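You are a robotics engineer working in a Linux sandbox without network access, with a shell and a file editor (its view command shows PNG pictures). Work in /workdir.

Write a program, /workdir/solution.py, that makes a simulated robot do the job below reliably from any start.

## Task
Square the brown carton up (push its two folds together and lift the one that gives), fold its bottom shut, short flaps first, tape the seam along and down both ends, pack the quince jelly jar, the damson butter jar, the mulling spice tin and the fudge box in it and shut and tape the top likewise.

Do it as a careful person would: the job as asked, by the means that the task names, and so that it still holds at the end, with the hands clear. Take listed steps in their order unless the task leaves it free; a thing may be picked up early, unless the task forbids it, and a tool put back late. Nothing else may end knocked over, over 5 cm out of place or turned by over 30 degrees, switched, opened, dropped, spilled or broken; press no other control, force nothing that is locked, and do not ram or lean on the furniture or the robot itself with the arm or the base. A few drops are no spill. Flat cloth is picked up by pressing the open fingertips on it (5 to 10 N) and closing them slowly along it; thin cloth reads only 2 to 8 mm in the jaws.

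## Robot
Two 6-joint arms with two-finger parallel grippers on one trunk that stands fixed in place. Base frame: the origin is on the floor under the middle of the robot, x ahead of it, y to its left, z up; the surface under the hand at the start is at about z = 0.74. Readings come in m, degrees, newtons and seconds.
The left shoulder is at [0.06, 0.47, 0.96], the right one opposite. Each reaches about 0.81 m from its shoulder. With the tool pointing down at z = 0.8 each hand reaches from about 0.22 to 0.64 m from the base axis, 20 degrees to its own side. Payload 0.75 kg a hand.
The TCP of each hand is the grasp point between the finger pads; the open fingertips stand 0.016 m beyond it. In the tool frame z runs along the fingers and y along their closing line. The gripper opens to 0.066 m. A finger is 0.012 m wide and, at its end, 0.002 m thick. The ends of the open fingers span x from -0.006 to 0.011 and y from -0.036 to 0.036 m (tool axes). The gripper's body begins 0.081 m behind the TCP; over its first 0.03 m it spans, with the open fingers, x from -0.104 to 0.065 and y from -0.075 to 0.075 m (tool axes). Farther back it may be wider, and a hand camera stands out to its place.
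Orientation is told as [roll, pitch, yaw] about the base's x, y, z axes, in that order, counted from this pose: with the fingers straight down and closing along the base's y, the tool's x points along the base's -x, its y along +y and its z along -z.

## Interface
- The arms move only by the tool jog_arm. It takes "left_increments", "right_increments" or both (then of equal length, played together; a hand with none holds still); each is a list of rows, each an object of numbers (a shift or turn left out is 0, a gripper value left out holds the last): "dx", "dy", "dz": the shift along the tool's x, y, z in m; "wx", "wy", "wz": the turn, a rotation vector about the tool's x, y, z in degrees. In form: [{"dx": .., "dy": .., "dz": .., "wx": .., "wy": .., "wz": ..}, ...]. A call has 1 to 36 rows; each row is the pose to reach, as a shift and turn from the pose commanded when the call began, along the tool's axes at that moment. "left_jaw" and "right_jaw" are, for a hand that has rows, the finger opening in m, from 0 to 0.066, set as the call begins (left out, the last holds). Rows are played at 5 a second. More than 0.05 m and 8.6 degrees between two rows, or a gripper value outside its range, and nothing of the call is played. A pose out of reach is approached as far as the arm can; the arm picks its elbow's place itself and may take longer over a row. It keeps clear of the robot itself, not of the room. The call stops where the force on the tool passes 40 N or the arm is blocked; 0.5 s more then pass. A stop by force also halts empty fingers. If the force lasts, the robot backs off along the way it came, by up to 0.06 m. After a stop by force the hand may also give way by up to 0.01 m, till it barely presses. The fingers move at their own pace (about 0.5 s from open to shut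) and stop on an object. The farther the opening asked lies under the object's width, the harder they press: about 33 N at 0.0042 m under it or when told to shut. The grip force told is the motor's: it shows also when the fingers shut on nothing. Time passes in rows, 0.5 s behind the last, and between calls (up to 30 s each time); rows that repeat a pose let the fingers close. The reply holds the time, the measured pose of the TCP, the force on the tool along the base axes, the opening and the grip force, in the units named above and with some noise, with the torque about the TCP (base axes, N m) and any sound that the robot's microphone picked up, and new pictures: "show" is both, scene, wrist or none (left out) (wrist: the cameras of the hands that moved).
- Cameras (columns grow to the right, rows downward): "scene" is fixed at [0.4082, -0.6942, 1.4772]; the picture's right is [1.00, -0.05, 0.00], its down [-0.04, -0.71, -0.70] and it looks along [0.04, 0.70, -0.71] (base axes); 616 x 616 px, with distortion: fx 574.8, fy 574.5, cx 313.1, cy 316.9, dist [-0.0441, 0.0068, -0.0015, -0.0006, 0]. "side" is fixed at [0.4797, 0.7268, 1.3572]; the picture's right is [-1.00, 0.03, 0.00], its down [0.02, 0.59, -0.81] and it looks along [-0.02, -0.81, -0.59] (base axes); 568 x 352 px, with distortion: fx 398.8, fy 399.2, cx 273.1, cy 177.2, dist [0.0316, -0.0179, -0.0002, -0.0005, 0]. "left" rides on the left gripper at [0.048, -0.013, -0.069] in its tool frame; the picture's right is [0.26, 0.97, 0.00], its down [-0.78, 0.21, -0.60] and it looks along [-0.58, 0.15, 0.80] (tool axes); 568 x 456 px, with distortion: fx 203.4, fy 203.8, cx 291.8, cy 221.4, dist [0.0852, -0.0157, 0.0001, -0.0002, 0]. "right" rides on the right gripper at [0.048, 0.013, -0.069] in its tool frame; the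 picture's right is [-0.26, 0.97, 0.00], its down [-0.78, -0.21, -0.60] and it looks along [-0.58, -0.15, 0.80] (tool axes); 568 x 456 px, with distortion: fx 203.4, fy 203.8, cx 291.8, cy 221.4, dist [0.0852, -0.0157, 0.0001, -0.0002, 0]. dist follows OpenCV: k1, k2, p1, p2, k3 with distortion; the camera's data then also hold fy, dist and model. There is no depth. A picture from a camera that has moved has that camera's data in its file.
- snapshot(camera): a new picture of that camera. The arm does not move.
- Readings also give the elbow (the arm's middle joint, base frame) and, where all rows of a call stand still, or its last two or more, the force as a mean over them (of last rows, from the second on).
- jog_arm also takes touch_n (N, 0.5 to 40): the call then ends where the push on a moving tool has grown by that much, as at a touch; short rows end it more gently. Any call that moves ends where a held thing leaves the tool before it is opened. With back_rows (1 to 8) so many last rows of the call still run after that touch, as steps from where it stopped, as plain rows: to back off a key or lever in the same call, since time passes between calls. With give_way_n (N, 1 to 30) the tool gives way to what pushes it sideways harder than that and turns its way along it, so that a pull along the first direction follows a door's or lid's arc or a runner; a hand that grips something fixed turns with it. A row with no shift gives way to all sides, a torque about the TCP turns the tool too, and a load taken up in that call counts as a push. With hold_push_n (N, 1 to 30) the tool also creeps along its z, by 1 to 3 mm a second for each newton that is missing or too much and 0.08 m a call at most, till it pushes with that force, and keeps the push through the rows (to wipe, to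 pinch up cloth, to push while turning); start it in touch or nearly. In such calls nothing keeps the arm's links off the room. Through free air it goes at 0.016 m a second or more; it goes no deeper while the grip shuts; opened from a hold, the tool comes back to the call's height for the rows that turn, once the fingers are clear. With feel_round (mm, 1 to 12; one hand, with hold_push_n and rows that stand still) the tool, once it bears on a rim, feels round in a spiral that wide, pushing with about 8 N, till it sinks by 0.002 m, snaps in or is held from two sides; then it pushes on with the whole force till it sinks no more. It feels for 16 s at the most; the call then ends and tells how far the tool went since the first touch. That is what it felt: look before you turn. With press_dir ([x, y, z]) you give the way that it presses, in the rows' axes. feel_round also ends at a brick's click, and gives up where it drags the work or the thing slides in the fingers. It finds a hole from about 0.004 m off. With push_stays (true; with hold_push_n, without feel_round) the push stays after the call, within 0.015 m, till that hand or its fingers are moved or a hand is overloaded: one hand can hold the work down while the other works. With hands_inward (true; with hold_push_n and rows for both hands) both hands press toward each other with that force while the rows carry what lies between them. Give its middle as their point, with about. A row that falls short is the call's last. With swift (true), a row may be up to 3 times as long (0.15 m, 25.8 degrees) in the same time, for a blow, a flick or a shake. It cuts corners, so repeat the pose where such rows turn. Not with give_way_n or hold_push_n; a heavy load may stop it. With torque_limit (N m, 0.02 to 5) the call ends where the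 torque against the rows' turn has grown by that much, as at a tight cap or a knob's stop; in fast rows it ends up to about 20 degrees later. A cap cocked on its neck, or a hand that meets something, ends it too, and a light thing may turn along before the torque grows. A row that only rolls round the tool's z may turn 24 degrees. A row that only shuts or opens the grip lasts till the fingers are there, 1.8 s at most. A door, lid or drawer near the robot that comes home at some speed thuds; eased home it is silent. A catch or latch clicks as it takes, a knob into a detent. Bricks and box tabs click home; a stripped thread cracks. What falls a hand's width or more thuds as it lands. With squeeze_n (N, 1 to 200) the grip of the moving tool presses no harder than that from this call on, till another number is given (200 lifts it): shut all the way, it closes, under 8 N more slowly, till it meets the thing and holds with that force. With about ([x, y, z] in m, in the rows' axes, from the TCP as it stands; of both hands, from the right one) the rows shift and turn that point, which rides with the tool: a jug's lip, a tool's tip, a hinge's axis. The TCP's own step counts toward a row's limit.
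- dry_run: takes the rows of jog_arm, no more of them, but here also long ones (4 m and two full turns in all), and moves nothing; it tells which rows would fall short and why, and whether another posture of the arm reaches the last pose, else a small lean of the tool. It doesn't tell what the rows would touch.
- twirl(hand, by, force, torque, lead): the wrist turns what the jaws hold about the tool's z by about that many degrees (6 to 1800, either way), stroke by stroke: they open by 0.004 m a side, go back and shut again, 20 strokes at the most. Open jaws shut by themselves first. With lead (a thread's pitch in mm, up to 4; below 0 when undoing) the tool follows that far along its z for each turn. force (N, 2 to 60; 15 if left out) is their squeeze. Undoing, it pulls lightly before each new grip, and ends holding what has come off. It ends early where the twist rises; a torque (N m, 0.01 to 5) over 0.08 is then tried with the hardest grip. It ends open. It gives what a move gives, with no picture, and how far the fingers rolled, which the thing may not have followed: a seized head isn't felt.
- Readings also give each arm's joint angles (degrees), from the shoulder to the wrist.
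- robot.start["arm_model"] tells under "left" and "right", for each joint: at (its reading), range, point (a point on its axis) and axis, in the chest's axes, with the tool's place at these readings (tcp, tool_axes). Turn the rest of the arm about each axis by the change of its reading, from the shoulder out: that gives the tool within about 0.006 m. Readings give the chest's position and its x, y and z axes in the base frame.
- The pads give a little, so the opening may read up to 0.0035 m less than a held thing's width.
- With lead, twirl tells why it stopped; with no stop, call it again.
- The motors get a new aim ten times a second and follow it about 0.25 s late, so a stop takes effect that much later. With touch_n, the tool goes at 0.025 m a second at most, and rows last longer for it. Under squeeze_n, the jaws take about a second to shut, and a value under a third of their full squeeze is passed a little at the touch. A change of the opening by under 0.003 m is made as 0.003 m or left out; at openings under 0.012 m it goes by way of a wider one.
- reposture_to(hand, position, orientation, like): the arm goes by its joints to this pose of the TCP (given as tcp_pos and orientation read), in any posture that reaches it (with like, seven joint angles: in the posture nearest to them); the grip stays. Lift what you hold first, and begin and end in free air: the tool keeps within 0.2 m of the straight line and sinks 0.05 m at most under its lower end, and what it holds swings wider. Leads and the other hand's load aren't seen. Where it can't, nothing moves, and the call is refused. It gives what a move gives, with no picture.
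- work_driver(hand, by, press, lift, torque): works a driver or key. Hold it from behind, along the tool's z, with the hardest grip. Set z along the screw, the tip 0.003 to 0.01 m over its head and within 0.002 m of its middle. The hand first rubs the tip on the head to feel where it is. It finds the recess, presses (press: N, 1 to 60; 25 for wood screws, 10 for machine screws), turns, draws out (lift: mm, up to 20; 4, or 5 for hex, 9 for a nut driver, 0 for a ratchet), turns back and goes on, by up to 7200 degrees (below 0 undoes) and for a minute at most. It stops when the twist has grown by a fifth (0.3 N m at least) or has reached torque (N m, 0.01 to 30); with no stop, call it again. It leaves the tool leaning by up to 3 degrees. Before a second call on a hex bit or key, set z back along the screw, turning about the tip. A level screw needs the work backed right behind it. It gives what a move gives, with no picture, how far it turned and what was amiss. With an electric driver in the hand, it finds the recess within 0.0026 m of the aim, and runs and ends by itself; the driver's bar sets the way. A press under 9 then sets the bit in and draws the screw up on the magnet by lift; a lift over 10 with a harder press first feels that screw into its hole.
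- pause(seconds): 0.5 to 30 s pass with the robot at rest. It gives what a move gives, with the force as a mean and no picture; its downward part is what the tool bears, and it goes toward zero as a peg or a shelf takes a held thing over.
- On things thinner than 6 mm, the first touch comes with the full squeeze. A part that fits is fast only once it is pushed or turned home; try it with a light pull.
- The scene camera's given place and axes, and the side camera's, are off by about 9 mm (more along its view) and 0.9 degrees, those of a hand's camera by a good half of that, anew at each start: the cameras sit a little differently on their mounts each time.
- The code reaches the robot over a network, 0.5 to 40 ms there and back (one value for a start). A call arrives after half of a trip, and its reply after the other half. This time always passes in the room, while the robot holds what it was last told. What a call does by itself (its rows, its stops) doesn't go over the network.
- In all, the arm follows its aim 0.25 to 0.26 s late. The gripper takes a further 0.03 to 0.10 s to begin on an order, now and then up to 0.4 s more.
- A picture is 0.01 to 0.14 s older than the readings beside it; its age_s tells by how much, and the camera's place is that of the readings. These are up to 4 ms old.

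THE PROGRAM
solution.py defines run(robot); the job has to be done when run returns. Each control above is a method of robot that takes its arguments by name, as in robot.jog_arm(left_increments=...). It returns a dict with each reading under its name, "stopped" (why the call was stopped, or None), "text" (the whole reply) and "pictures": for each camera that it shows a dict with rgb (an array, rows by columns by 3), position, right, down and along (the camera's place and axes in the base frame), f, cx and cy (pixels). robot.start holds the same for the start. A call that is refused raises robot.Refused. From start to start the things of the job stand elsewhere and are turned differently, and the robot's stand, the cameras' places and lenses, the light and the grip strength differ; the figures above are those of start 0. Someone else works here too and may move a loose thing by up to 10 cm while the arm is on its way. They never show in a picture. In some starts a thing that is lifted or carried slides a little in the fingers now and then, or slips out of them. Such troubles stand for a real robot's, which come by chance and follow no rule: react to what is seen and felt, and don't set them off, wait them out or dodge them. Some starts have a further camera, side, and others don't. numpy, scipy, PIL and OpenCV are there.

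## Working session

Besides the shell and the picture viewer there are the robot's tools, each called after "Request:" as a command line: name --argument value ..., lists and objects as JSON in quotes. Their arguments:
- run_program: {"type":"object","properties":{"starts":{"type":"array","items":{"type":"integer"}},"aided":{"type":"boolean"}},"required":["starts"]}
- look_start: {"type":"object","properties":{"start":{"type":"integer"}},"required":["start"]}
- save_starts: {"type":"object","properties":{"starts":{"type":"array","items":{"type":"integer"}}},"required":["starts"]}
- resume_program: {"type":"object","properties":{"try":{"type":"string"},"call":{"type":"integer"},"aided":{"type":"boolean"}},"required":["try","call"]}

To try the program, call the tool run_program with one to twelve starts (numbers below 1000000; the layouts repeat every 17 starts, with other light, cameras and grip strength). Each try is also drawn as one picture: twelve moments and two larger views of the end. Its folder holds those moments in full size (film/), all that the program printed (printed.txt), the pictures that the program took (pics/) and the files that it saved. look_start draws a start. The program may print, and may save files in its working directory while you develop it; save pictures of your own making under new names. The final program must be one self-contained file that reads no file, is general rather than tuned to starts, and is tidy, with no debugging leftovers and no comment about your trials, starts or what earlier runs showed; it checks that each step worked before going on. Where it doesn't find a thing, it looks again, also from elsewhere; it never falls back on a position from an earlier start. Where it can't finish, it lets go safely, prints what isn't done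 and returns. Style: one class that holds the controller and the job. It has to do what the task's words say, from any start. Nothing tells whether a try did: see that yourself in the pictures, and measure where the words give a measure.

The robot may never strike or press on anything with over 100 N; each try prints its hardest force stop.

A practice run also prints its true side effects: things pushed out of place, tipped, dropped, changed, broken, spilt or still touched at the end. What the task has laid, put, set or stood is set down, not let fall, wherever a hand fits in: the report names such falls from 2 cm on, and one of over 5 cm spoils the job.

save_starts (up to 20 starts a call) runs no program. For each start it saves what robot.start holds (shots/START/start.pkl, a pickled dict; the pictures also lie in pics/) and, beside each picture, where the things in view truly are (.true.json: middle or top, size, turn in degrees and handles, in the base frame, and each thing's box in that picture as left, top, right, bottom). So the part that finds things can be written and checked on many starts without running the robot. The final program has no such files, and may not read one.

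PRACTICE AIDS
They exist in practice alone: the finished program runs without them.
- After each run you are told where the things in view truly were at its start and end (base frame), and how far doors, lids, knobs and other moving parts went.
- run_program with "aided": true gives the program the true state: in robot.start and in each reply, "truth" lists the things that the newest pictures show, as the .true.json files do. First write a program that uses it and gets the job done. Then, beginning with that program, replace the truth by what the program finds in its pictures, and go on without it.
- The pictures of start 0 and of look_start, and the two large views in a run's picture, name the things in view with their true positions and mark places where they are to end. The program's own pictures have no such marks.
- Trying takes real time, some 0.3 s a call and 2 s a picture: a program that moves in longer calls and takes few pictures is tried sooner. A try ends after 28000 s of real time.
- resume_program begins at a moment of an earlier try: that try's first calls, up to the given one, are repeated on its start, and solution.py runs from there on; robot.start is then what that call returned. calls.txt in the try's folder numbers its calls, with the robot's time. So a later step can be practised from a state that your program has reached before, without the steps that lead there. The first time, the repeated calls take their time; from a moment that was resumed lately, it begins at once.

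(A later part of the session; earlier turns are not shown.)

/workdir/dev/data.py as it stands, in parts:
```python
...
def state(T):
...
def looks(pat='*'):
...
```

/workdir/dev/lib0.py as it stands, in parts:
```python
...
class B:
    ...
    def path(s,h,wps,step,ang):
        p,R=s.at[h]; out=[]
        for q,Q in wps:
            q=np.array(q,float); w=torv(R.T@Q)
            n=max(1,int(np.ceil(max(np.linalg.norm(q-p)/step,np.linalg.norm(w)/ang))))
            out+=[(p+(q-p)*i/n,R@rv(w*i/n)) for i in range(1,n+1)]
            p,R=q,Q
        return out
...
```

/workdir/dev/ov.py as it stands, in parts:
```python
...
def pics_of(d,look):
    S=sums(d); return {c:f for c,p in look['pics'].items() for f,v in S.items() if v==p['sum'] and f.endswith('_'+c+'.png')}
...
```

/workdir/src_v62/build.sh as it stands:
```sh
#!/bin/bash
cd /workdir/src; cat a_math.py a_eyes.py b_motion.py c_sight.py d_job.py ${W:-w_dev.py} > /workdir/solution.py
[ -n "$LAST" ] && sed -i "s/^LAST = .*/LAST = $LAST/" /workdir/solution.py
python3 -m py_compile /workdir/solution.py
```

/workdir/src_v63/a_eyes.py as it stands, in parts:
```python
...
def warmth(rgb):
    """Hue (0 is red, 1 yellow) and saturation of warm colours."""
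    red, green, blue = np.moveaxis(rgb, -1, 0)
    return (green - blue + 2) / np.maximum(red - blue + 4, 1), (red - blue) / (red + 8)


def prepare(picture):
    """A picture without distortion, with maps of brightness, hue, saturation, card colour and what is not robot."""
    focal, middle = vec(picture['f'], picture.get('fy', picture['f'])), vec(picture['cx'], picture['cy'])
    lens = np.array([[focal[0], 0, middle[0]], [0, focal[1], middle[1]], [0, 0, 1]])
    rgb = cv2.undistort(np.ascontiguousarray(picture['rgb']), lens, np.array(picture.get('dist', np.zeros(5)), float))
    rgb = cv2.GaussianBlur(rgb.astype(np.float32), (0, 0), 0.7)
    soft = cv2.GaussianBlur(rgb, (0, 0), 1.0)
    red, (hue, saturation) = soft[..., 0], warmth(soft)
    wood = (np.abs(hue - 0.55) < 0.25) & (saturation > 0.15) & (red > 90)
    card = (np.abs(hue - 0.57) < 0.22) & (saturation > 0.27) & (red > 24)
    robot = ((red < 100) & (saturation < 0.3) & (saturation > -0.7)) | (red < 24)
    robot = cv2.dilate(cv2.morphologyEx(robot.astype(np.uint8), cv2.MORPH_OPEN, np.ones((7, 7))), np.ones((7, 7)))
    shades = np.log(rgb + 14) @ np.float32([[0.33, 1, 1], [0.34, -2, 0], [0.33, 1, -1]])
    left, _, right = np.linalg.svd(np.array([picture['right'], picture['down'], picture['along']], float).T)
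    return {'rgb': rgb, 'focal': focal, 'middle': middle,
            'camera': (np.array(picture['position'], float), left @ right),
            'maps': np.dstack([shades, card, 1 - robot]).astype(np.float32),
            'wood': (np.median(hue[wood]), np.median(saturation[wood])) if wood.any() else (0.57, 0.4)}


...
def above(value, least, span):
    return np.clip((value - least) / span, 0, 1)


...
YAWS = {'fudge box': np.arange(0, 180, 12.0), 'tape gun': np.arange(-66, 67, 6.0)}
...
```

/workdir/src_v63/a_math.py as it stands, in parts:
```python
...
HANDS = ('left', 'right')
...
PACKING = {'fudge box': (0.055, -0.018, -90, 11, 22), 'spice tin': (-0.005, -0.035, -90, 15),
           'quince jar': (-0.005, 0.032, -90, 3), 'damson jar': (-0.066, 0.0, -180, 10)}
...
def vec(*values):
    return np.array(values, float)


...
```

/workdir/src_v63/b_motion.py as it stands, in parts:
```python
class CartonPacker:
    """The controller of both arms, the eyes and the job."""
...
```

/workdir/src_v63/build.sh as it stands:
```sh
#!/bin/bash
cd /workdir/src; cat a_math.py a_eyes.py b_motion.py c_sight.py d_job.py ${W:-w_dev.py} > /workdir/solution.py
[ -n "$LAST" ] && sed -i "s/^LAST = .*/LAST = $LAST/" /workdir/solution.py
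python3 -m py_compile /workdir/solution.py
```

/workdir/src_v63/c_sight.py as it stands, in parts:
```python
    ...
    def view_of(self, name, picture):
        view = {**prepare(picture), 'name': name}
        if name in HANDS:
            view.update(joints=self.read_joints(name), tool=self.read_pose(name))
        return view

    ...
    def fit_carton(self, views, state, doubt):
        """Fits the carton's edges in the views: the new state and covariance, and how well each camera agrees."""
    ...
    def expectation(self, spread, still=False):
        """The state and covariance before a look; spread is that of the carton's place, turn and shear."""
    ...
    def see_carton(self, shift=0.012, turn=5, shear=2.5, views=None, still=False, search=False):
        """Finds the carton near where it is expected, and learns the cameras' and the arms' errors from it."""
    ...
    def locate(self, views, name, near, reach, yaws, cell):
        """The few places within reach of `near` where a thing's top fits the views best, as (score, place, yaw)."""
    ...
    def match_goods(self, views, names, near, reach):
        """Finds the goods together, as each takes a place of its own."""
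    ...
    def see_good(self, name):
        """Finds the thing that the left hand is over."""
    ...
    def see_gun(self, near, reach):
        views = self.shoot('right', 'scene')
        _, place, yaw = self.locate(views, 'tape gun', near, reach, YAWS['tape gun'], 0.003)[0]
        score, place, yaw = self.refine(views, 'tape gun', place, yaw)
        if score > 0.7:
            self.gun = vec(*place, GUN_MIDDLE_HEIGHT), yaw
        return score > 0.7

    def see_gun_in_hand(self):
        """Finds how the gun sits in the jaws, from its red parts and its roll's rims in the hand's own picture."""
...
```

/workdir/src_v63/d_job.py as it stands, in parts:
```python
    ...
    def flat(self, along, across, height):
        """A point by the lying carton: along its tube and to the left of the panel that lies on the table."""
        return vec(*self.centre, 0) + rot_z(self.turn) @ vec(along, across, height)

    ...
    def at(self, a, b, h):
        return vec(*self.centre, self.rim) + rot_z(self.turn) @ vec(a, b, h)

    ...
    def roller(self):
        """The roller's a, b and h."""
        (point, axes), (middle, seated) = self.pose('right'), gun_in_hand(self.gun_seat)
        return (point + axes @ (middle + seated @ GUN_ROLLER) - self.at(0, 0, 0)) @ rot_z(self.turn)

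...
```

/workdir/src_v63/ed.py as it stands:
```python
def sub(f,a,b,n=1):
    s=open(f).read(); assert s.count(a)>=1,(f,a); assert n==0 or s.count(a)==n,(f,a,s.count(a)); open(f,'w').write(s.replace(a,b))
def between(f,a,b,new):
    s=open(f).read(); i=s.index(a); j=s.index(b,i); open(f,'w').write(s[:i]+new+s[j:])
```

```bash
cd /workdir/src; python3 - <<'EOF'
from ed import *
sub('a_eyes.py',"""    card = (np.abs(hue - 0.57) < 0.22) & (saturation > 0.27) & (red > 24)
""","""    card = (np.abs(hue - 0.57) < 0.22) & (saturation > 0.27) & (red > 24)
    card |= (red > 246) & (hue > 0.57) & (saturation > 0.15)  # overexposed card turns pale yellow
""")
EOF
bash build.sh; cd ../dev; cat > stress.py <<'EOF'
"stress.py runs tags cams blue : re-runs saved looks with those cameras overexposed"
import os; os.environ['OMP_NUM_THREADS']=os.environ['OPENBLAS_NUM_THREADS']='1'
import sys,pickle,glob,numpy as np,cv2
from ov import pics_of
from PIL import Image
from multiprocessing import Pool
cv2.setNumThreads(1)
sys.path.insert(0,'/workdir'); import solution as S
TAGS,CAMS,BLUE=sys.argv[2].split(','),sys.argv[3].split(','),float(sys.argv[4])
EVERY=int(sys.argv[5]) if len(sys.argv)>5 else 1
def gain(f):
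    a=np.array(Image.open(f).convert('RGB')).astype(float); h,s=S.warmth(a); k=(abs(h-.58)<.12)&(s>.35)&(a[...,0]>140)
    return BLUE/np.median(a[k][:,2]) if BLUE else 1
def load(d,l,G):
    j=S.CartonPacker.__new__(S.CartonPacker); j.__dict__.update(pickle.loads(l['me'])); j.reading=l['L']; P=pics_of(d,l)
    V={c:j.view_of(c,{**l['pics'][c],'rgb':np.uint8(np.clip(np.array(Image.open(P[c]).convert('RGB'))*G.get(c,1.),0,255))}) for c in P}
    j.shoot=lambda *n:[V[c] for c in n if c in V]; return j,V
def one(d):
    K=pickle.load(open(d+'/looks.pkl','rb')); G={c:gain(f'{d}/pics/000_{c}.png') for c in CAMS if os.path.exists(f'{d}/pics/000_{c}.png')}; o=d[-3:]+f" {np.round(list(G.values()),2)}"
    for i,l in enumerate(K):
        if l['tag'] not in TAGS or (i+int(d[-3:]))%EVERY: continue
        j,V=load(d,l,G)
        if l['tag']=='see_packed':
            n=list(S.GOODS)[l['step']-9]; o+=f" P{n[:1]}{j.locate([V['left']],n,j.at(*S.PACKING[n][:2],0)[:2],.026,S.YAWS.get(n,[0.]),.002)[0][0]:.2f}"
        if l['tag']=='see_good':
            n=list(S.GOODS)[l['step']-9]; r=[]; f=j.refine; j.refine=lambda *a:r.append(f(*a)) or r[-1]; j.see_good(n); t=l['T'].get(S.TRUE_NAME[n])
            o+=f" {n[:1]}{r[0][0]:.2f}e{np.linalg.norm(r[0][1]-t['centre'][:2])*1000 if t else -1:.0f}"
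        if l['tag']=='see_goods':
            j.shoot=lambda *n:list(V.values()); r=j.match_goods(list(V.values()),list(S.GOODS),j.flat(.03,.39,0)[:2],.24)
            o+=' G'+','.join(f"{s:.2f}e{np.linalg.norm(p-l['T'][S.TRUE_NAME[n]]['centre'][:2])*1000:.0f}" for n,(s,p,y) in r.items())
        if l['tag']=='see_gun':
            r=[]; f=j.refine; j.refine=lambda *a:r.append(f(*a)) or r[-1]; j.see_gun(*((j.gun[0][:2],.13) if j.gun else (j.flat(.05,-.39,0)[:2],.2))); t=l['T']['red tape gun']
            o+=f" g{r[0][0]:.2f}e{np.linalg.norm(r[0][1]-t['centre'][:2])*1000:.0f}"
        if l['tag']=='see_gun_in_hand':
            j0,_=load(d,l,{}); R=[]
            for q in (j0,j):
                try: q.see_gun_in_hand(); R.append(q.roller())
                except RuntimeError: R.append(np.full(3,np.nan))
            o+=f" s{np.linalg.norm(R[0]-R[1])*1000:.0f}"
        if l['tag']=='see_carton' and 'calls' in l:
            a,k=l['calls'][0]; ok=j.see_carton(*a,**k); e=np.linalg.norm((j.state[:2]-l['after'][:2])*1000); fe=np.abs(j.state[7:11]-l['after'][7:11]).max()
            o+=f" {e:.0f}"+('' if e<5 and fe<12 and ok else f"({i}{l['at'][0]}{'' if ok else ' LOST'} f{fe:.0f})")
    return o
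if __name__=='__main__':
    with Pool(2) as p:
        for o in p.imap(one,sorted(glob.glob('/workdir/runs/'+sys.argv[1])),1): print(o,flush=True)
EOF
time python3 stress.py '062*' see_carton scene,side 165 3
```

```text
119 [2.04 1.77] 0 0 0 0 0 0 2 0 0 0 0 0
120 [1.72 1.46] 0 1 0 1 0 0 0 0 1 0 0 1
121 [1.68 1.81] 0 0 0 1 1 0 0 1 1 1 1 0 0 0 0 0 0
122 [1.29 1.29] 0 0 0 0 0 0 0 0 0 0 3
123 [1.21 1.42] 0 0 0 0 0 0 1 0(42place LOST f0) 0 0 0
125 [1.33 1.49] 1 0 0 0 0 0 0 0 0 0 0 0 0
127 [1.5 1.6] 1 0 0 0 0 1 2 0 2 2 2 0 0 0
129 [1.94 1.53] 0 0 0 0 0 0 0 1 0 1 0 0 0
130 [1.5  1.46] 0 0 0 0 0 0 0 0 0 0 0 0
131 [1.63 1.77] 0 0 0 0 0 0 0 0 1 0
132 [1.54 1.81] 0 0 0 0 0 0 0 0 0 0 0 0 0
133 [1.62 1.4 ] 4 0 0 0 0 0 0 0 0 0 0
real	1m37.102s
user	2m59.782s
sys	0m7.500s
```

```bash
cd /workdir/dev; grep -E "see#4[0-4]" ../runs/062_start123/out.txt | cut -c1-200; grep -c LOST ../runs/062*/out.txt; time python3 stress.py '062*' see_carton left,right 165 3; python3 stress.py '062*' see_goods,see_good,see_packed,see_gun left,right,scene,side 165
```

```text
   see#42 ag[ 3 35 19 52] 0.8s [344 -51] A-0 sk-2 fl[  1 -55  -1 -56] ERR[ 3 -1  0  0][ 1 -2 -1 -1]
   see#44 ag[ 4 40 46 54] 0.7s [344 -51] A-0 sk-2 fl[  0 -56  -1 -56] ERR[ 3 -1  0  0][ 0 -2 -1  0] qui[-5 31 32]t0
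../runs/062_start119/out.txt:0
../runs/062_start120/out.txt:0
../runs/062_start121/out.txt:0
../runs/062_start122/out.txt:0
../runs/062_start123/out.txt:0
../runs/062_start125/out.txt:0
../runs/062_start127/out.txt:0
../runs/062_start129/out.txt:0
../runs/062_start130/out.txt:0
../runs/062_start131/out.txt:0
../runs/062_start132/out.txt:0
../runs/062_start133/out.txt:0
119 [1.94 1.85] 0 0 0 0 0 0 0 0 0 1 0 0
120 [1.49 1.49] 0 0 0 0 0 0 0 0 1 0 0 0
121 [1.34 1.65] 1 0 0 0 0 0 0 0 0 0 1 0 0 0 0 0 0
122 [1.35 1.31] 0 1 0 0 0 0 0 0 0 0 0
123 [1.46 1.32] 1 0 0 0 0 0 0 0 0 0 0
125 [1.34 1.49] 0 0 0 0 0 0 0 0 0 0 0 0 0
127 [1.63 1.53] 0 0 0 0 0 0 0 0 1 0 0 0 0 0
129 [1.76 1.62] 1 0 0 0 0 0 0 0 0 0 0 0 0
130 [1.42 1.43] 0 0 0 0 0 0 0 0 0 0 0 0
131 [1.81 1.81] 0 0 0 0 0 0 0 0 0 1
132 [1.56 1.68] 0 0 0 0 0 0 0 0 0 0 0 0 0
133 [1.49 1.41] 0 0 0 0 0 0 0 0 0 0 0
119 [1.94 1.85 2.04 1.77] G1.47e1,1.23e1,1.09e4,1.56e4 g1.53e5 g1.43e2 g1.43e2 f1.90e1 f1.86e2 Pf1.62 s1.17e3 s1.03e2 Ps1.75 q1.30e2 q1.41e0 Pq1.50 d1.50e3 d1.87e1 Pd1.29 g1.53e2 g1.51e2
120 [1.49 1.49 1.72 1.46] G1.32e3,1.19e4,1.01e2,1.46e1 g1.31e4 g1.53e8 g1.55e10 f1.97e4 f1.84e5 Pf1.64 s1.37e5 s1.32e4 Ps2.04 q1.25e5 q1.41e5 Pq1.59 d1.45e6 d1.43e5 Pd1.42 g1.55e9 g1.52e8 g1.53e9
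121 [1.34 1.65 1.68 1.81] G1.42e1,1.23e3,1.33e3,1.69e4 g1.40e8 g1.49e2 g1.51e2 f1.80e3 f1.74e3 Pf1.56 s1.61e5 s1.80e5 Ps1.72 q1.90e3 q1.79e4 Pq1.86 d2.13e4 d2.05e4 Pd1.42 g1.55e2 g1.45e2
122 [1.35 1.31 1.29 1.29] G1.29e1,1.22e2,1.19e1,1.59e1 g1.29e8 g1.48e10 g1.43e10 f1.87e4 f1.85e4 Pf1.61 s0.93e4 s1.18e4 Ps2.01 q1.18e3 q1.11e3 Pq1.45 d1.35e3 d1.42e3 Pd1.25 g1.42e9 g1.40e10
123 [1.46 1.32 1.21 1.42] G1.35e1,0.94e4,1.00e5,1.29e6 g1.38e6 g1.57e4 g1.58e4 f1.81e1 f1.76e1 Pf1.72 s0.99e2 s0.91e1 Ps1.96 q1.26e1 q1.07e0 Pq1.42 d1.14e4 d1.67e2 Pd1.28 g1.59e3 g1.55e4
125 [1.34 1.49 1.33 1.49] G0.90e3,1.06e3,0.72e5,0.55e4 g1.27e5 g1.10e3 g1.09e4 f1.49e2 f1.61e2 Pf1.59 s1.11e4 s1.12e3 Ps1.95 q1.44e1 q1.44e2 Pq1.64 d1.42e8 d1.21e3 Pd1.28 g1.16e3 g1.06e3
127 [1.63 1.53 1.5  1.6 ] G0.85e2,0.88e3,0.93e5,1.62e3 g1.48e5 g1.48e1 g1.41e2 f1.86e2 f1.84e1 Pf1.71 s1.10e2 s0.94e0 Ps1.99 q1.25e2 q1.37e1 Pq1.45 d1.13e1 d1.34e5 Pd1.22 g1.45e1 g1.36e2
129 [1.76 1.62 1.94 1.53] G1.12e5,1.06e4,0.82e5,1.41e7 g1.13e6 g1.42e3 g1.25e4 f1.94e7 f1.83e8 Pf1.63 s1.38e9 s1.42e9 Ps1.92 q1.19e9 q1.20e10 Pq1.60 d1.53e9 d1.13e10 Pd1.30 g1.39e5 g1.23e6
130 [1.42 1.43 1.5  1.46] G1.23e1,1.03e1,0.83e3,1.29e1 g0.81e6 g1.34e5 g1.27e5 f1.93e7 f1.82e7 Pf1.64 s0.96e4 s1.06e4 Ps2.04 q1.25e4 q1.05e5 Pq1.59 d1.57e11 d1.09e9 Pd1.26 g1.42e4 g1.33e5
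131 [1.81 1.81 1.63 1.77] G1.13e12,0.85e13,0.74e5,1.13e13 g0.78e2 g1.16e4 g0.94e4 f1.64e2 f1.84e1 Pf1.57 s0.74e3 s1.28e2 Ps1.83 q1.02e3 q1.10e3 Pq1.57 d1.09e10 d1.08e7 Pd1.28 g1.15e5 g0.97e3
132 [1.56 1.68 1.54 1.81] G1.40e6,1.17e6,1.30e3,1.52e5 g1.42e4 g1.58e4 g1.56e3 f1.91e1 f1.84e3 Pf1.66 s1.37e2 s1.40e1 Ps1.95 q1.36e4 q1.47e5 Pq1.71 d1.37e3 d1.52e3 Pd1.43 g1.53e5 g1.45e3
133 [1.49 1.41 1.62 1.4 ] G1.59e1,1.25e2,1.35e2,1.84e3 g1.12e5 g1.27e10 g1.10e11 f1.93e5 f1.94e3 Pf1.55 s0.96e5 s1.10e2 Ps1.93 q1.21e6 q1.05e4 Pq1.75 d1.55e3 d1.39e2 Pd1.34 g1.35e8 g1.24e9
real	1m30.384s
user	2m47.240s
sys	0m8.225s
```

```bash
cd /workdir/dev; cat > st2.py <<'EOF'
import sys; sys.argv=['','','see_carton','scene,side','165']
from stress import *
d='/workdir/runs/062_start123'; K=pickle.load(open(d+'/looks.pkl','rb')); G={c:gain(f'{d}/pics/000_{c}.png') for c in CAMS}
ims=[]
for g in ({},G):
    j,V=load(d,K[42],g)
    for c in ('scene','side'):
        v=V[c]; im=v['rgb'].copy(); im[v['maps'][...,4]<.5]*=(.5,.5,1); im[v['maps'][...,4]<.5]+=(0,0,80); im[v['maps'][...,3]>.5]*=(.6,1,.6); ims.append(np.pad(np.uint8(np.clip(im,0,255)),((0,616-im.shape[0]),(0,616-im.shape[1]),(0,0))))
        print(c,np.percentile(v['rgb'][...,2][v['maps'][...,3]>.5],[25,50,75]))
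    print(j.fit_carton(list(V.values()),*j.expectation(S.vec(.005,2,1)))[2])
Image.fromarray(np.vstack([np.hstack(ims[:2]),np.hstack(ims[2:])])).resize((900,900)).save('/tmp/m.png')
EOF
python3 st2.py
```

```text
scene [ 86.0808 142.5662 163.6386]
side [ 82.7791 126.1834 141.4577]
[ 4.5107 34.764  18.8063 52.5696]
scene [ 99.7205 168.9383 194.8127]
side [109.3834 176.0497 197.896 ]
[-24.6304 -22.2237  18.8839  52.2311]
```

View /tmp/m.png

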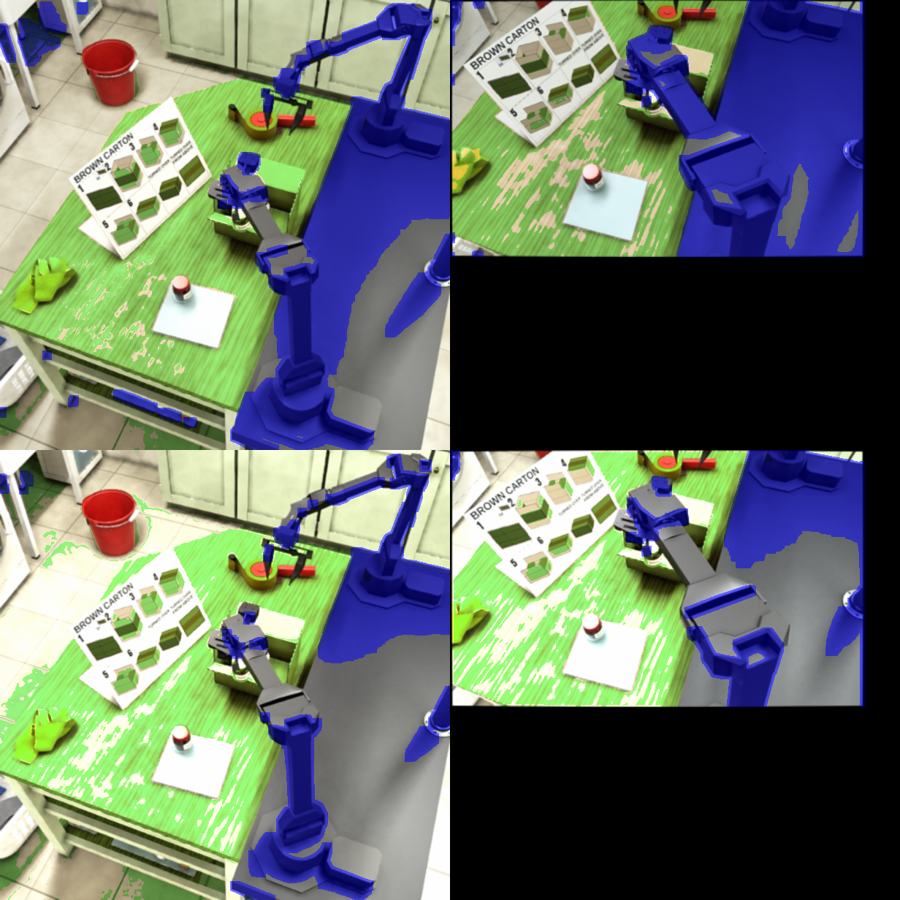

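```bash
cd /workdir/src; python3 - <<'EOF'
from ed import *
sub('a_eyes.py',"""    card = (np.abs(hue - 0.57) < 0.22) & (saturation > 0.27) & (red > 24)
    card |= (red > 246) & (hue > 0.57) & (saturation > 0.15)  # overexposed card turns pale yellow
    robot = ((red < 100) & (saturation < 0.3) & (saturation > -0.7)) | (red < 24)
""","""    card = (hue > 0.35) & ((hue < 0.79) | (red > 246)) & (saturation > 0.27 - 0.13 * above(red, 190, 56)) & (red > 24)
    grey = max(100, np.median(soft[card][:, 2])) if fixed and card.any() else 100
    robot = ((red < grey) & (saturation < 0.3) & (saturation > -0.7) & ~card) | (red < 24)
""")
sub('a_eyes.py','''def prepare(picture):
    """A picture without distortion, with maps of brightness, hue, saturation, card colour and what is not robot."""
''','''def prepare(picture, fixed):
    """A picture without distortion, with maps of brightness, hue, saturation, card colour and what is not robot.

    Card turns pale yellow where it is overexposed, and the fixed cameras see the arms' lit faces.
    """
''')
sub('a_eyes.py'," & ~card) | (red < 24)",") | (red < 24)")
sub('c_sight.py',"prepare(picture)","prepare(picture, name not in HANDS)")
EOF
bash build.sh; cd ../dev; python3 st2.py; sed -i "s/o+=f\" {e:.0f}\"+/o+=f\" {e:.0f}\/{AG[-1]:.0f}\"+/; s/            a,k=l\['calls'\]\[0\]; ok=/            AG=[0]; fc=j.fit_carton; j.fit_carton=lambda *x:(lambda r:AG.append(max(AG[-1],r[2].sum())) or r)(fc(*x)); a,k=l['calls'][0]; ok=/" stress.py; python3 stress.py '062*' see_carton scene,side 0 2;  python3 stress.py '062*' see_carton scene,side,left,right 165 2
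```

```text
scene [ 88.3872 144.5738 165.3982]
side [ 97.236  131.8391 148.208 ]
[31.9602 39.4938 18.9676 52.5265]
scene [106.3606 173.9135 197.298 ]
side [119.7578 176.7224 198.8248]
[24.153  34.9667 19.1194 52.5882]
119 [1 1] 0/347 0/310 0/273 0/344 0/168 0/180 0/250 0/94 0/197 0/119 0/133 0/203 1/137 1/174 0/266 0/207 0/148 0/130
120 [1 1] 0/274 0/181 0/340 0/154 0/156 0/193 0/158 0/206 0/216 0/190 0/261 0/202 0/226 0/226 0/145 0/146 0/158
121 [1 1] 0/249 0/258 0/225 0/287 0/137 0/133 0/202 0/122 0/204 0/232 1/136 0/205 0/192 0/175 0/209 0/171 0/194 0/124 0/128
122 [1 1] 0/288 0/284 0/171 0/191 0/125 0/181 0/200 0/253 0/227 0/216 0/185 0/250 0/185 0/234 0/231 0/125 0/156 0/129
123 [1 1] 0/285 1/288 0/246 0/310 0/161 0/182 0/210 0/138 0/157 0/169 0/151 0/194 2/114 0/141 0/236 0/177 0/130 0/151
125 [1 1] 0/421 0/302 0/221 0/353 0/147 0/170 0/254 0/158 0/207 0/191 1/171 0/247 0/199 0/235 0/271 0/300 0/156 0/160
127 [1 1] 0/327 0/189 0/195 0/316 0/175 0/118 0/220 0/88 0/135 0/133 0/60 0/158 0/120 0/159 0/115 0/168 0/239 0/144 0/127
129 [1 1] 0/417 0/267 2/191 0/329 0/179 0/140 1/273 0/153 0/219 0/240 0/183 0/239 0/199 0/250 0/178 0/265 0/269 0/142 0/132
130 [1 1] 0/235 0/277 0/277 0/312 0/208 0/176 0/188 0/221 0/244 0/192 0/252 0/215 0/254 0/236 0/258 0/168 0/166
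131 [1 1] 0/417 0/245 0/221 0/336 0/184 0/143 0/243 0/123 0/220 0/223 0/189 0/229 0/220 0/196 0/240 0/227 0/249 0/178 0/140
132 [1 1] 0/404 0/363 0/181 0/182 0/101 0/113 0/222 0/230 0/196 0/206 0/191 0/260 0/259 0/148 0/202 0/269 0/157 0/194 0/152 0/134
133 [1 1] 0/241 3/225 0/234 0/325 0/112 0/142 0/209 0/144 0/126 0/157 0/152 0/205 0/139 0/177 0/204 0/120 0/120 0/154
119 [2.04 1.77 1.94 1.85] 0/346 1/314 0/287 0/355 0/176 0/183 0/247 0/99 0/201 0/113 1/128 0/188 0/125 0/176 0/269 0/205 0/147 0/145
120 [1.72 1.46 1.49 1.49] 0/278 0/185 0/345 0/147 0/150 0/190 0/158 0/197 0/202 0/193 0/253 0/191 0/218 0/242 0/141 1/143 0/156
121 [1.68 1.81 1.34 1.65] 0/232 0/241 1/227 0/289 0/127 0/128 1/198 0/112 0/198 0/215 2/120 0/195 0/187 0/166 0/203 0/160 0/157 1/123 0/128
122 [1.29 1.29 1.35 1.31] 0/321 0/262 0/177 0/186 0/126 0/188 0/207 0/250 0/221 0/207 0/176 0/215 0/157 0/207 0/227 1/115 0/148 3/146
123 [1.21 1.42 1.46 1.32] 0/292 1/283 0/250 0/311 0/159 0/171 0/205 1/132 0/151 0/153 0/142 0/186 2/113 0/134 0/220 0/145 0/126 0/143
125 [1.33 1.49 1.34 1.49] 0/426 1/321 0/211 0/345 0/157 0/171 0/254 1/146 0/207 1/193 0/151 0/227 0/179 0/221 0/257 0/292 0/146 0/148
127 [1.5  1.6  1.63 1.53] 0/342 1/196 0/185 0/305 0/168 0/119 0/215 1/78 0/133 1/110 0/60 1/141 0/90 0/138 0/103 0/160 0/218 1/131 0/125(59fold_right_flap f12)
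129 [1.94 1.53 1.76 1.62] 0/425 0/274 1/215 1/337 0/189 0/157 0/273 0/150 0/217 0/239 0/153 0/226 0/190 0/237 1/170 1/264 0/264 0/148 0/138
130 [1.5  1.46 1.42 1.43] 0/219 0/275 0/262 0/299 0/200 0/177 0/193 0/217 0/242 0/182 0/248 0/209 0/258 0/231 0/260 0/159 0/155
131 [1.63 1.77 1.81 1.81] 1/420 1/260 0/227 0/339 1/184 0/153 0/246 0/123 0/225 0/227 0/170 0/213 0/200 0/187 0/224 0/232 0/250 0/164 0/126
132 [1.54 1.81 1.56 1.68] 0/401 1/371 0/150 0/125 0/96 0/121 0/212 0/222 0/187 0/211 0/186 0/250 0/238 0/139 0/187 0/282 0/147 0/200 0/151 0/129
133 [1.62 1.4  1.49 1.41] 0/251 5/235 1/225 0/314 0/95 0/143 0/176 0/142 0/114 0/159 0/151 0/194 0/152 0/176 0/201 0/120 0/121 1/150
```

```bash
cd /workdir/dev; python3 stress.py '062*' see_gun_in_hand right 165 2;  python3 stress.py '062*' see_gun_in_hand right 55 2; python3 stress.py '062*' see_goods,see_good,see_packed,see_gun left,right,scene,side 58; python3 stress.py '062*' see_carton scene,side,left,right 58 4
```

```text
119 [1.85] s1 s0 s3 s0
120 [1.49] s1 s1 s2 s1
121 [1.65] s6 s1 s1 s2
122 [1.31] s1 s1 s2 s1
123 [1.32] s3 s1 s1 s0
125 [1.49] s0 s3 s4 s4 s3
127 [1.53] s1 s2 s6 s2 s1
129 [1.62] s9 s1 s0 s6 s1
130 [1.43] s2 s1 s4 s2
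131 [1.81] s1 s1 s5 s3
132 [1.68] s1 s1 s1 s3 s12 s1 s2
133 [1.41] s0 s2 s2 s2 s0
119 [0.62] s1 s1 s2 s1
120 [0.5] s1 s5 s2 s1
121 [0.55] s2 s1 s0 s1
122 [0.44] s3 s3 s2 s2
123 [0.44] s3 s3 s1 s4
125 [0.5] s3 s2 s1 s5 s2
127 [0.51] s1 s1 s9 s8 s1
129 [0.54] s5 s2 s2 s8 s1
130 [0.48] s2 s1 s2 s6
131 [0.6] s1 s1 s4 s3
132 [0.56] s3 s2 s1 s4 s3 s3 s2
133 [0.47] s1 s2 s1 s1 s4
119 [0.68 0.65 0.72 0.62] G1.06e1,0.85e2,1.30e4,1.57e2 g1.52e5 g1.51e1 g1.56e2 f1.27e1 f1.25e2 Pf1.35 s1.11e1 s1.09e1 Ps0.26 q1.18e4 q1.55e1 Pq1.73 d1.77e2 d1.86e1 Pd1.71 g1.60e2 g1.55e2
120 [0.52 0.52 0.6  0.51] G0.80e3,0.69e285,1.14e2,1.43e1 g1.50e5 g1.57e8 g1.53e8 f0.91e4 f1.14e4 Pf0.76 s0.78e6 s1.18e178 Ps0.31 q1.07e5 q1.12e5 Pq1.58 d1.49e5 d1.81e5 Pd1.71 g1.57e7 g1.62e8 g1.57e9
121 [0.47 0.58 0.59 0.64] G0.91e2,1.06e5,1.59e3,1.52e5 g1.44e8 g1.58e2 g1.59e2 f0.09e8 f0.11e9 Pf0.25 s0.23e3 s0.17e4 Ps0.19 q1.55e3 q1.62e3 Pq1.53 d1.24e7 d1.29e8 Pd1.14 g1.61e2 g1.54e2
122 [0.48 0.46 0.45 0.45] G0.68e1,0.75e174,1.26e6,1.58e1 g1.38e7 g1.47e10 g1.40e10 f0.15e9 f0.81e5 Pf0.34 s0.80e7 s0.00e174 Ps0.27 q0.70e2 q0.90e3 Pq1.15 d1.45e3 d1.59e4 Pd1.42 g1.48e9 g1.45e11
123 [0.51 0.46 0.43 0.5 ] G0.88e3,0.62e321,1.12e7,1.45e3 g1.47e6 g1.56e4 g1.56e4 f0.88e2 f1.02e2 Pf0.55 s1.02e4 s1.01e1 Ps0.27 q0.80e1 q1.04e2 Pq1.43 d1.50e4 d1.86e2 Pd1.70 g1.56e3 g1.50e4
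125 [0.47 0.52 0.47 0.52] G0.39e17,1.02e3,1.11e5,1.19e5 g1.54e3 g1.55e2 g1.46e4 f0.22e17 f0.27e12 Pf0.31 s1.14e4 s1.14e3 Ps0.33 q1.01e1 q1.17e2 Pq1.60 d1.55e1 d1.61e2 Pd1.39 g1.55e3 g1.43e3
127 [0.57 0.54 0.53 0.56] G0.80e2,1.25e3,1.14e3,1.69e3 g1.51e5 g1.62e1 g1.56e2 f0.95e2 f1.22e0 Pf1.02 s1.26e0 s1.50e1 Ps0.30 q1.49e1 q1.22e1 Pq1.71 d1.59e1 d1.92e0 Pd1.52 g1.60e1 g1.53e2
129 [0.62 0.57 0.68 0.54] G0.83e5,0.91e6,1.16e5,1.63e7 g1.35e6 g1.55e4 g1.51e4 f1.12e7 f1.38e8 Pf0.96 s0.99e9 s0.65e9 Ps0.28 q1.28e9 q1.29e10 Pq1.58 d1.61e8 d1.85e9 Pd1.61 g1.58e5 g1.52e6
130 [0.5  0.5  0.53 0.51] G0.93e3,0.61e142,1.11e4,0.88e41 g1.16e6 g1.62e6 g1.29e5 f0.58e7 f0.88e8 Pf0.57 s1.03e3 s0.96e3 Ps0.30 q1.24e4 q1.07e5 Pq1.38 d1.68e4 d1.46e6 Pd1.67 g1.56e5 g1.51e5
131 [0.64 0.64 0.57 0.62] G0.94e13,1.12e13,1.05e9,1.38e9 g1.24e3 g1.61e4 g1.33e4 f1.16e2 f1.37e1 Pf0.46 s1.20e3 s1.05e1 Ps0.56 q1.44e2 q1.33e5 Pq1.68 d1.89e4 d1.70e3 Pd1.66 g1.56e5 g1.46e3
132 [0.55 0.59 0.54 0.64] G0.94e8,0.82e15,1.32e5,1.33e5 g1.46e4 g1.59e4 g1.58e3 f1.08e2 f1.19e2 Pf1.02 s0.63e3 s0.57e4 Ps0.28 q0.91e6 q1.06e5 Pq1.61 d1.57e3 d1.89e3 Pd1.38 g1.60e5 g1.47e3
133 [0.52 0.5  0.57 0.49] G1.00e1,0.85e5,1.20e2,1.80e3 g1.45e5 g1.49e9 g1.38e11 f0.41e7 f0.94e2 Pf0.45 s0.96e6 s1.12e2 Ps0.23 q1.13e6 q0.94e5 Pq1.52 d1.71e3 d1.54e1 Pd1.69 g1.55e8 g1.44e9
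119 [0.72 0.62 0.68 0.65] 0/306 0/314 0/169 0/85 0/156 1/165 0/176 0/118
120 [0.6  0.51 0.52 0.52] 0/264 1/250 1/141 0/152 0/220 0/205 0/130 0/132
121 [0.59 0.64 0.47 0.58] 0/255 1/192 1/127 0/200 0/185 0/192 0/188 0/150 0/128
122 [0.45 0.45 0.48 0.46] 5/251 0/145 0/168 0/222 0/166 0/169 1/96 0/108
123 [0.43 0.5  0.51 0.46] 1/288 1/230 1/167 0/115 1/154 1/125 1/161 0/131
125 [0.47 0.52 0.47 0.52] 0/429 0/220 0/146 0/158 0/220 0/213 0/242 0/275 0/153
127 [0.53 0.56 0.57 0.54] 0/231 1/289 0/131 0/86 0/150 2/99 0/152 1/109 0/146 0/140
129 [0.68 0.54 0.62 0.57] 0/424 1/187 0/169 0/147 0/238 0/198 0/231 0/179 0/224 0/114
130 [0.53 0.51 0.5  0.5 ] 1/283 0/300 0/176 0/208 0/239 0/219 0/194 0/159
131 [0.57 0.62 0.64 0.64] 0/247 0/304 0/134 0/112 0/220 0/180 0/213 0/184 0/204 0/172
132 [0.54 0.64 0.55 0.59] 0/392 1/157 1/82 0/206 0/184 0/200 0/239 0/180 0/145 0/133 0/120
133 [0.57 0.49 0.52 0.5 ] 1/278 0/203 1/112 0/138 1/165 1/162 0/108 0/134
```

```bash
cd /workdir/runs/063_start207; cat printed.txt; sed -n 35,62p calls.txt | cut -c1-260; ls pics film; cat ../063_start211/printed.txt
```

```text
Could not square the carton up, as the right arm was blocked.
Not done: square the carton up, stand it bottom up, fold the bottom shut, fetch the tape gun, tape the seam, put the gun back, turn it over, spread the top flaps, pack the fudge box, pack the spice tin, pack the quince jar, pack the damson jar, slide the carton, fold the top shut, fetch the tape gun, tape the seam, put the gun back, finish
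35 47.3 s jog_arm
36 48.1 s jog_arm
37 48.8 s jog_arm
38 49.7 s jog_arm
39 50.6 s jog_arm
40 51.4 s jog_arm
41 52.1 s jog_arm
42 52.9 s jog_arm
43 53.6 s jog_arm
44 54.3 s jog_arm
45 55.1 s jog_arm
46 58.2 s jog_arm
47 60.9 s jog_arm
48 64.7 s jog_arm
49 67.0 s jog_arm
50 67.8 s jog_arm
51 68.5 s jog_arm
52 69.2 s jog_arm
53 70.0 s jog_arm
54 72.4 s jog_arm
55 73.5 s jog_arm
56 74.7 s jog_arm
57 75.8 s jog_arm
58 77.6 s jog_arm
film:
00_0s.png
01_14s.png
02_14s.png
03_21s.png
04_28s.png
05_37s.png
06_37s.png
07_50s.png
08_55s.png
09_67s.png
10_72s.png
11_78s.png

pics:
000_left.json
000_left.png
000_right.json
000_right.png
000_scene.json
000_scene.png
000_side.json
000_side.png
004_scene.json
004_scene.png
005_side.json
005_side.png
006_left.json
006_left.png
007_right.json
007_right.png
010_left.json
010_left.png
011_scene.json
011_scene.png
012_side.json
012_side.png
013_right.json
013_right.png
014_scene.json
014_scene.png
025_scene.json
025_scene.png
026_side.json
026_side.png
027_left.json
027_left.png
028_right.json
028_right.png
031_scene.json
031_scene.png
032_side.json
032_side.png
033_left.json
033_left.png
034_right.json
034_right.png
Trying again, as the left arm was blocked
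The carton is packed, shut and taped.
```

```bash
cd /workdir/dev; cat > ex2.py <<'EOF'
import sys; sys.argv=['','','x','left','0']
from stress import *
def lev(f):
    a=cv2.blur(np.array(Image.open(f).convert('RGB')).astype(np.float32),(3,3)); h,s=S.warmth(a); k=(h>.35)&(h<.79)&(s>.27)&(a[...,0]>24)
    return f"{np.percentile(a[k][:,2],75):.0f}"
for d in sorted(glob.glob('/workdir/runs/062*'))[:6]:
    K=pickle.load(open(d+'/looks.pkl','rb'))
    print(d[-3:],lev(d+'/pics/000_left.png'),' '.join((l['tag'][4] if l['tag']!='see_carton' else '')+lev(pics_of(d,l)['left']) for l in K if 'left' in l['pics']))
for n in (347,325,307,329,324,9,15,210,13): print(n,[lev(f'/workdir/shots/{n}/pics/000_{c}.png') for c in ('scene','side','left','right') if os.path.exists(f'/workdir/shots/{n}/pics/000_{c}.png')])
EOF
python3 ex2.py
```

```text
119 92 e85 g96 99 90 79 87 75 67 77 69 35 83 14 89 k45 k82 78 92 71 65 76 76 g93 g85 90 82 p78 81 g86 g89 76 p74 86 g83 g78 79 p88 81 g87 g80 81 p102 101 77 88 74 70 30 87 62 83 k59 k86 k91
120 121 e118 g119 111 102 113 90 105 93 93 24 97 23 97 k76 k115 108 115 89 85 91 116 g104 g118 100 102 p104 102 g105 g99 109 p99 110 g114 g110 98 p106 114 g101 g101 105 p110 112 113 103 110 93 54 99 83 99 k76 k109 k116
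121 110 e92 g95 87 87 96 93 73 79 68 75 16 87 32 85 k61 k81 77 88 71 75 82 74 83 g88 g86 88 78 p80 82 g90 g90 78 p76 85 83 g85 g84 69 80 p77 84 g74 g75 99 p89 95 74 90 85 78 26 76 73 88 k62 k85 k78
122 135 e131 g140 144 146 138 139 116 114 115 106 24 111 22 123 k99 k135 120 141 120 91 123 109 116 g127 g126 131 106 p116 126 g115 g104 120 p124 122 g114 g127 130 p132 129 g119 g119 125 p153 134 134 125 128 118 44 104 76 115 k104 k137 k140
123 127 e144 g139 143 132 120 121 116 113 118 122 24 89 42 121 k90 k121 122 145 122 96 119 125 g137 g134 125 125 p116 114 g117 g126 115 p116 111 g116 g126 121 p124 141 g111 g120 118 p138 139 117 122 123 115 43 103 83 120 k95 k116 k121
125 134 e138 g139 146 127 115 122 118 105 114 101 26 93 45 127 k90 k113 105 134 106 100 113 109 118 g120 g108 123 110 p118 120 g127 g119 119 p109 116 g111 g106 116 p122 123 g108 g105 97 p133 127 105 121 118 104 36 105 84 118 k85 k122 k127
347 ['90', '91', '75', '93']
325 ['98', '96', '81', '90']
307 ['92', '89', '91', '80']
329 ['90', '83', '96', '90']
324 ['85', '89', '94', '96']
9 ['98', '104', '106', '110']
15 ['83', '103', '92', '95']
210 ['140', '143', '131', '147']
13 ['139', '138', '135', '139']
```

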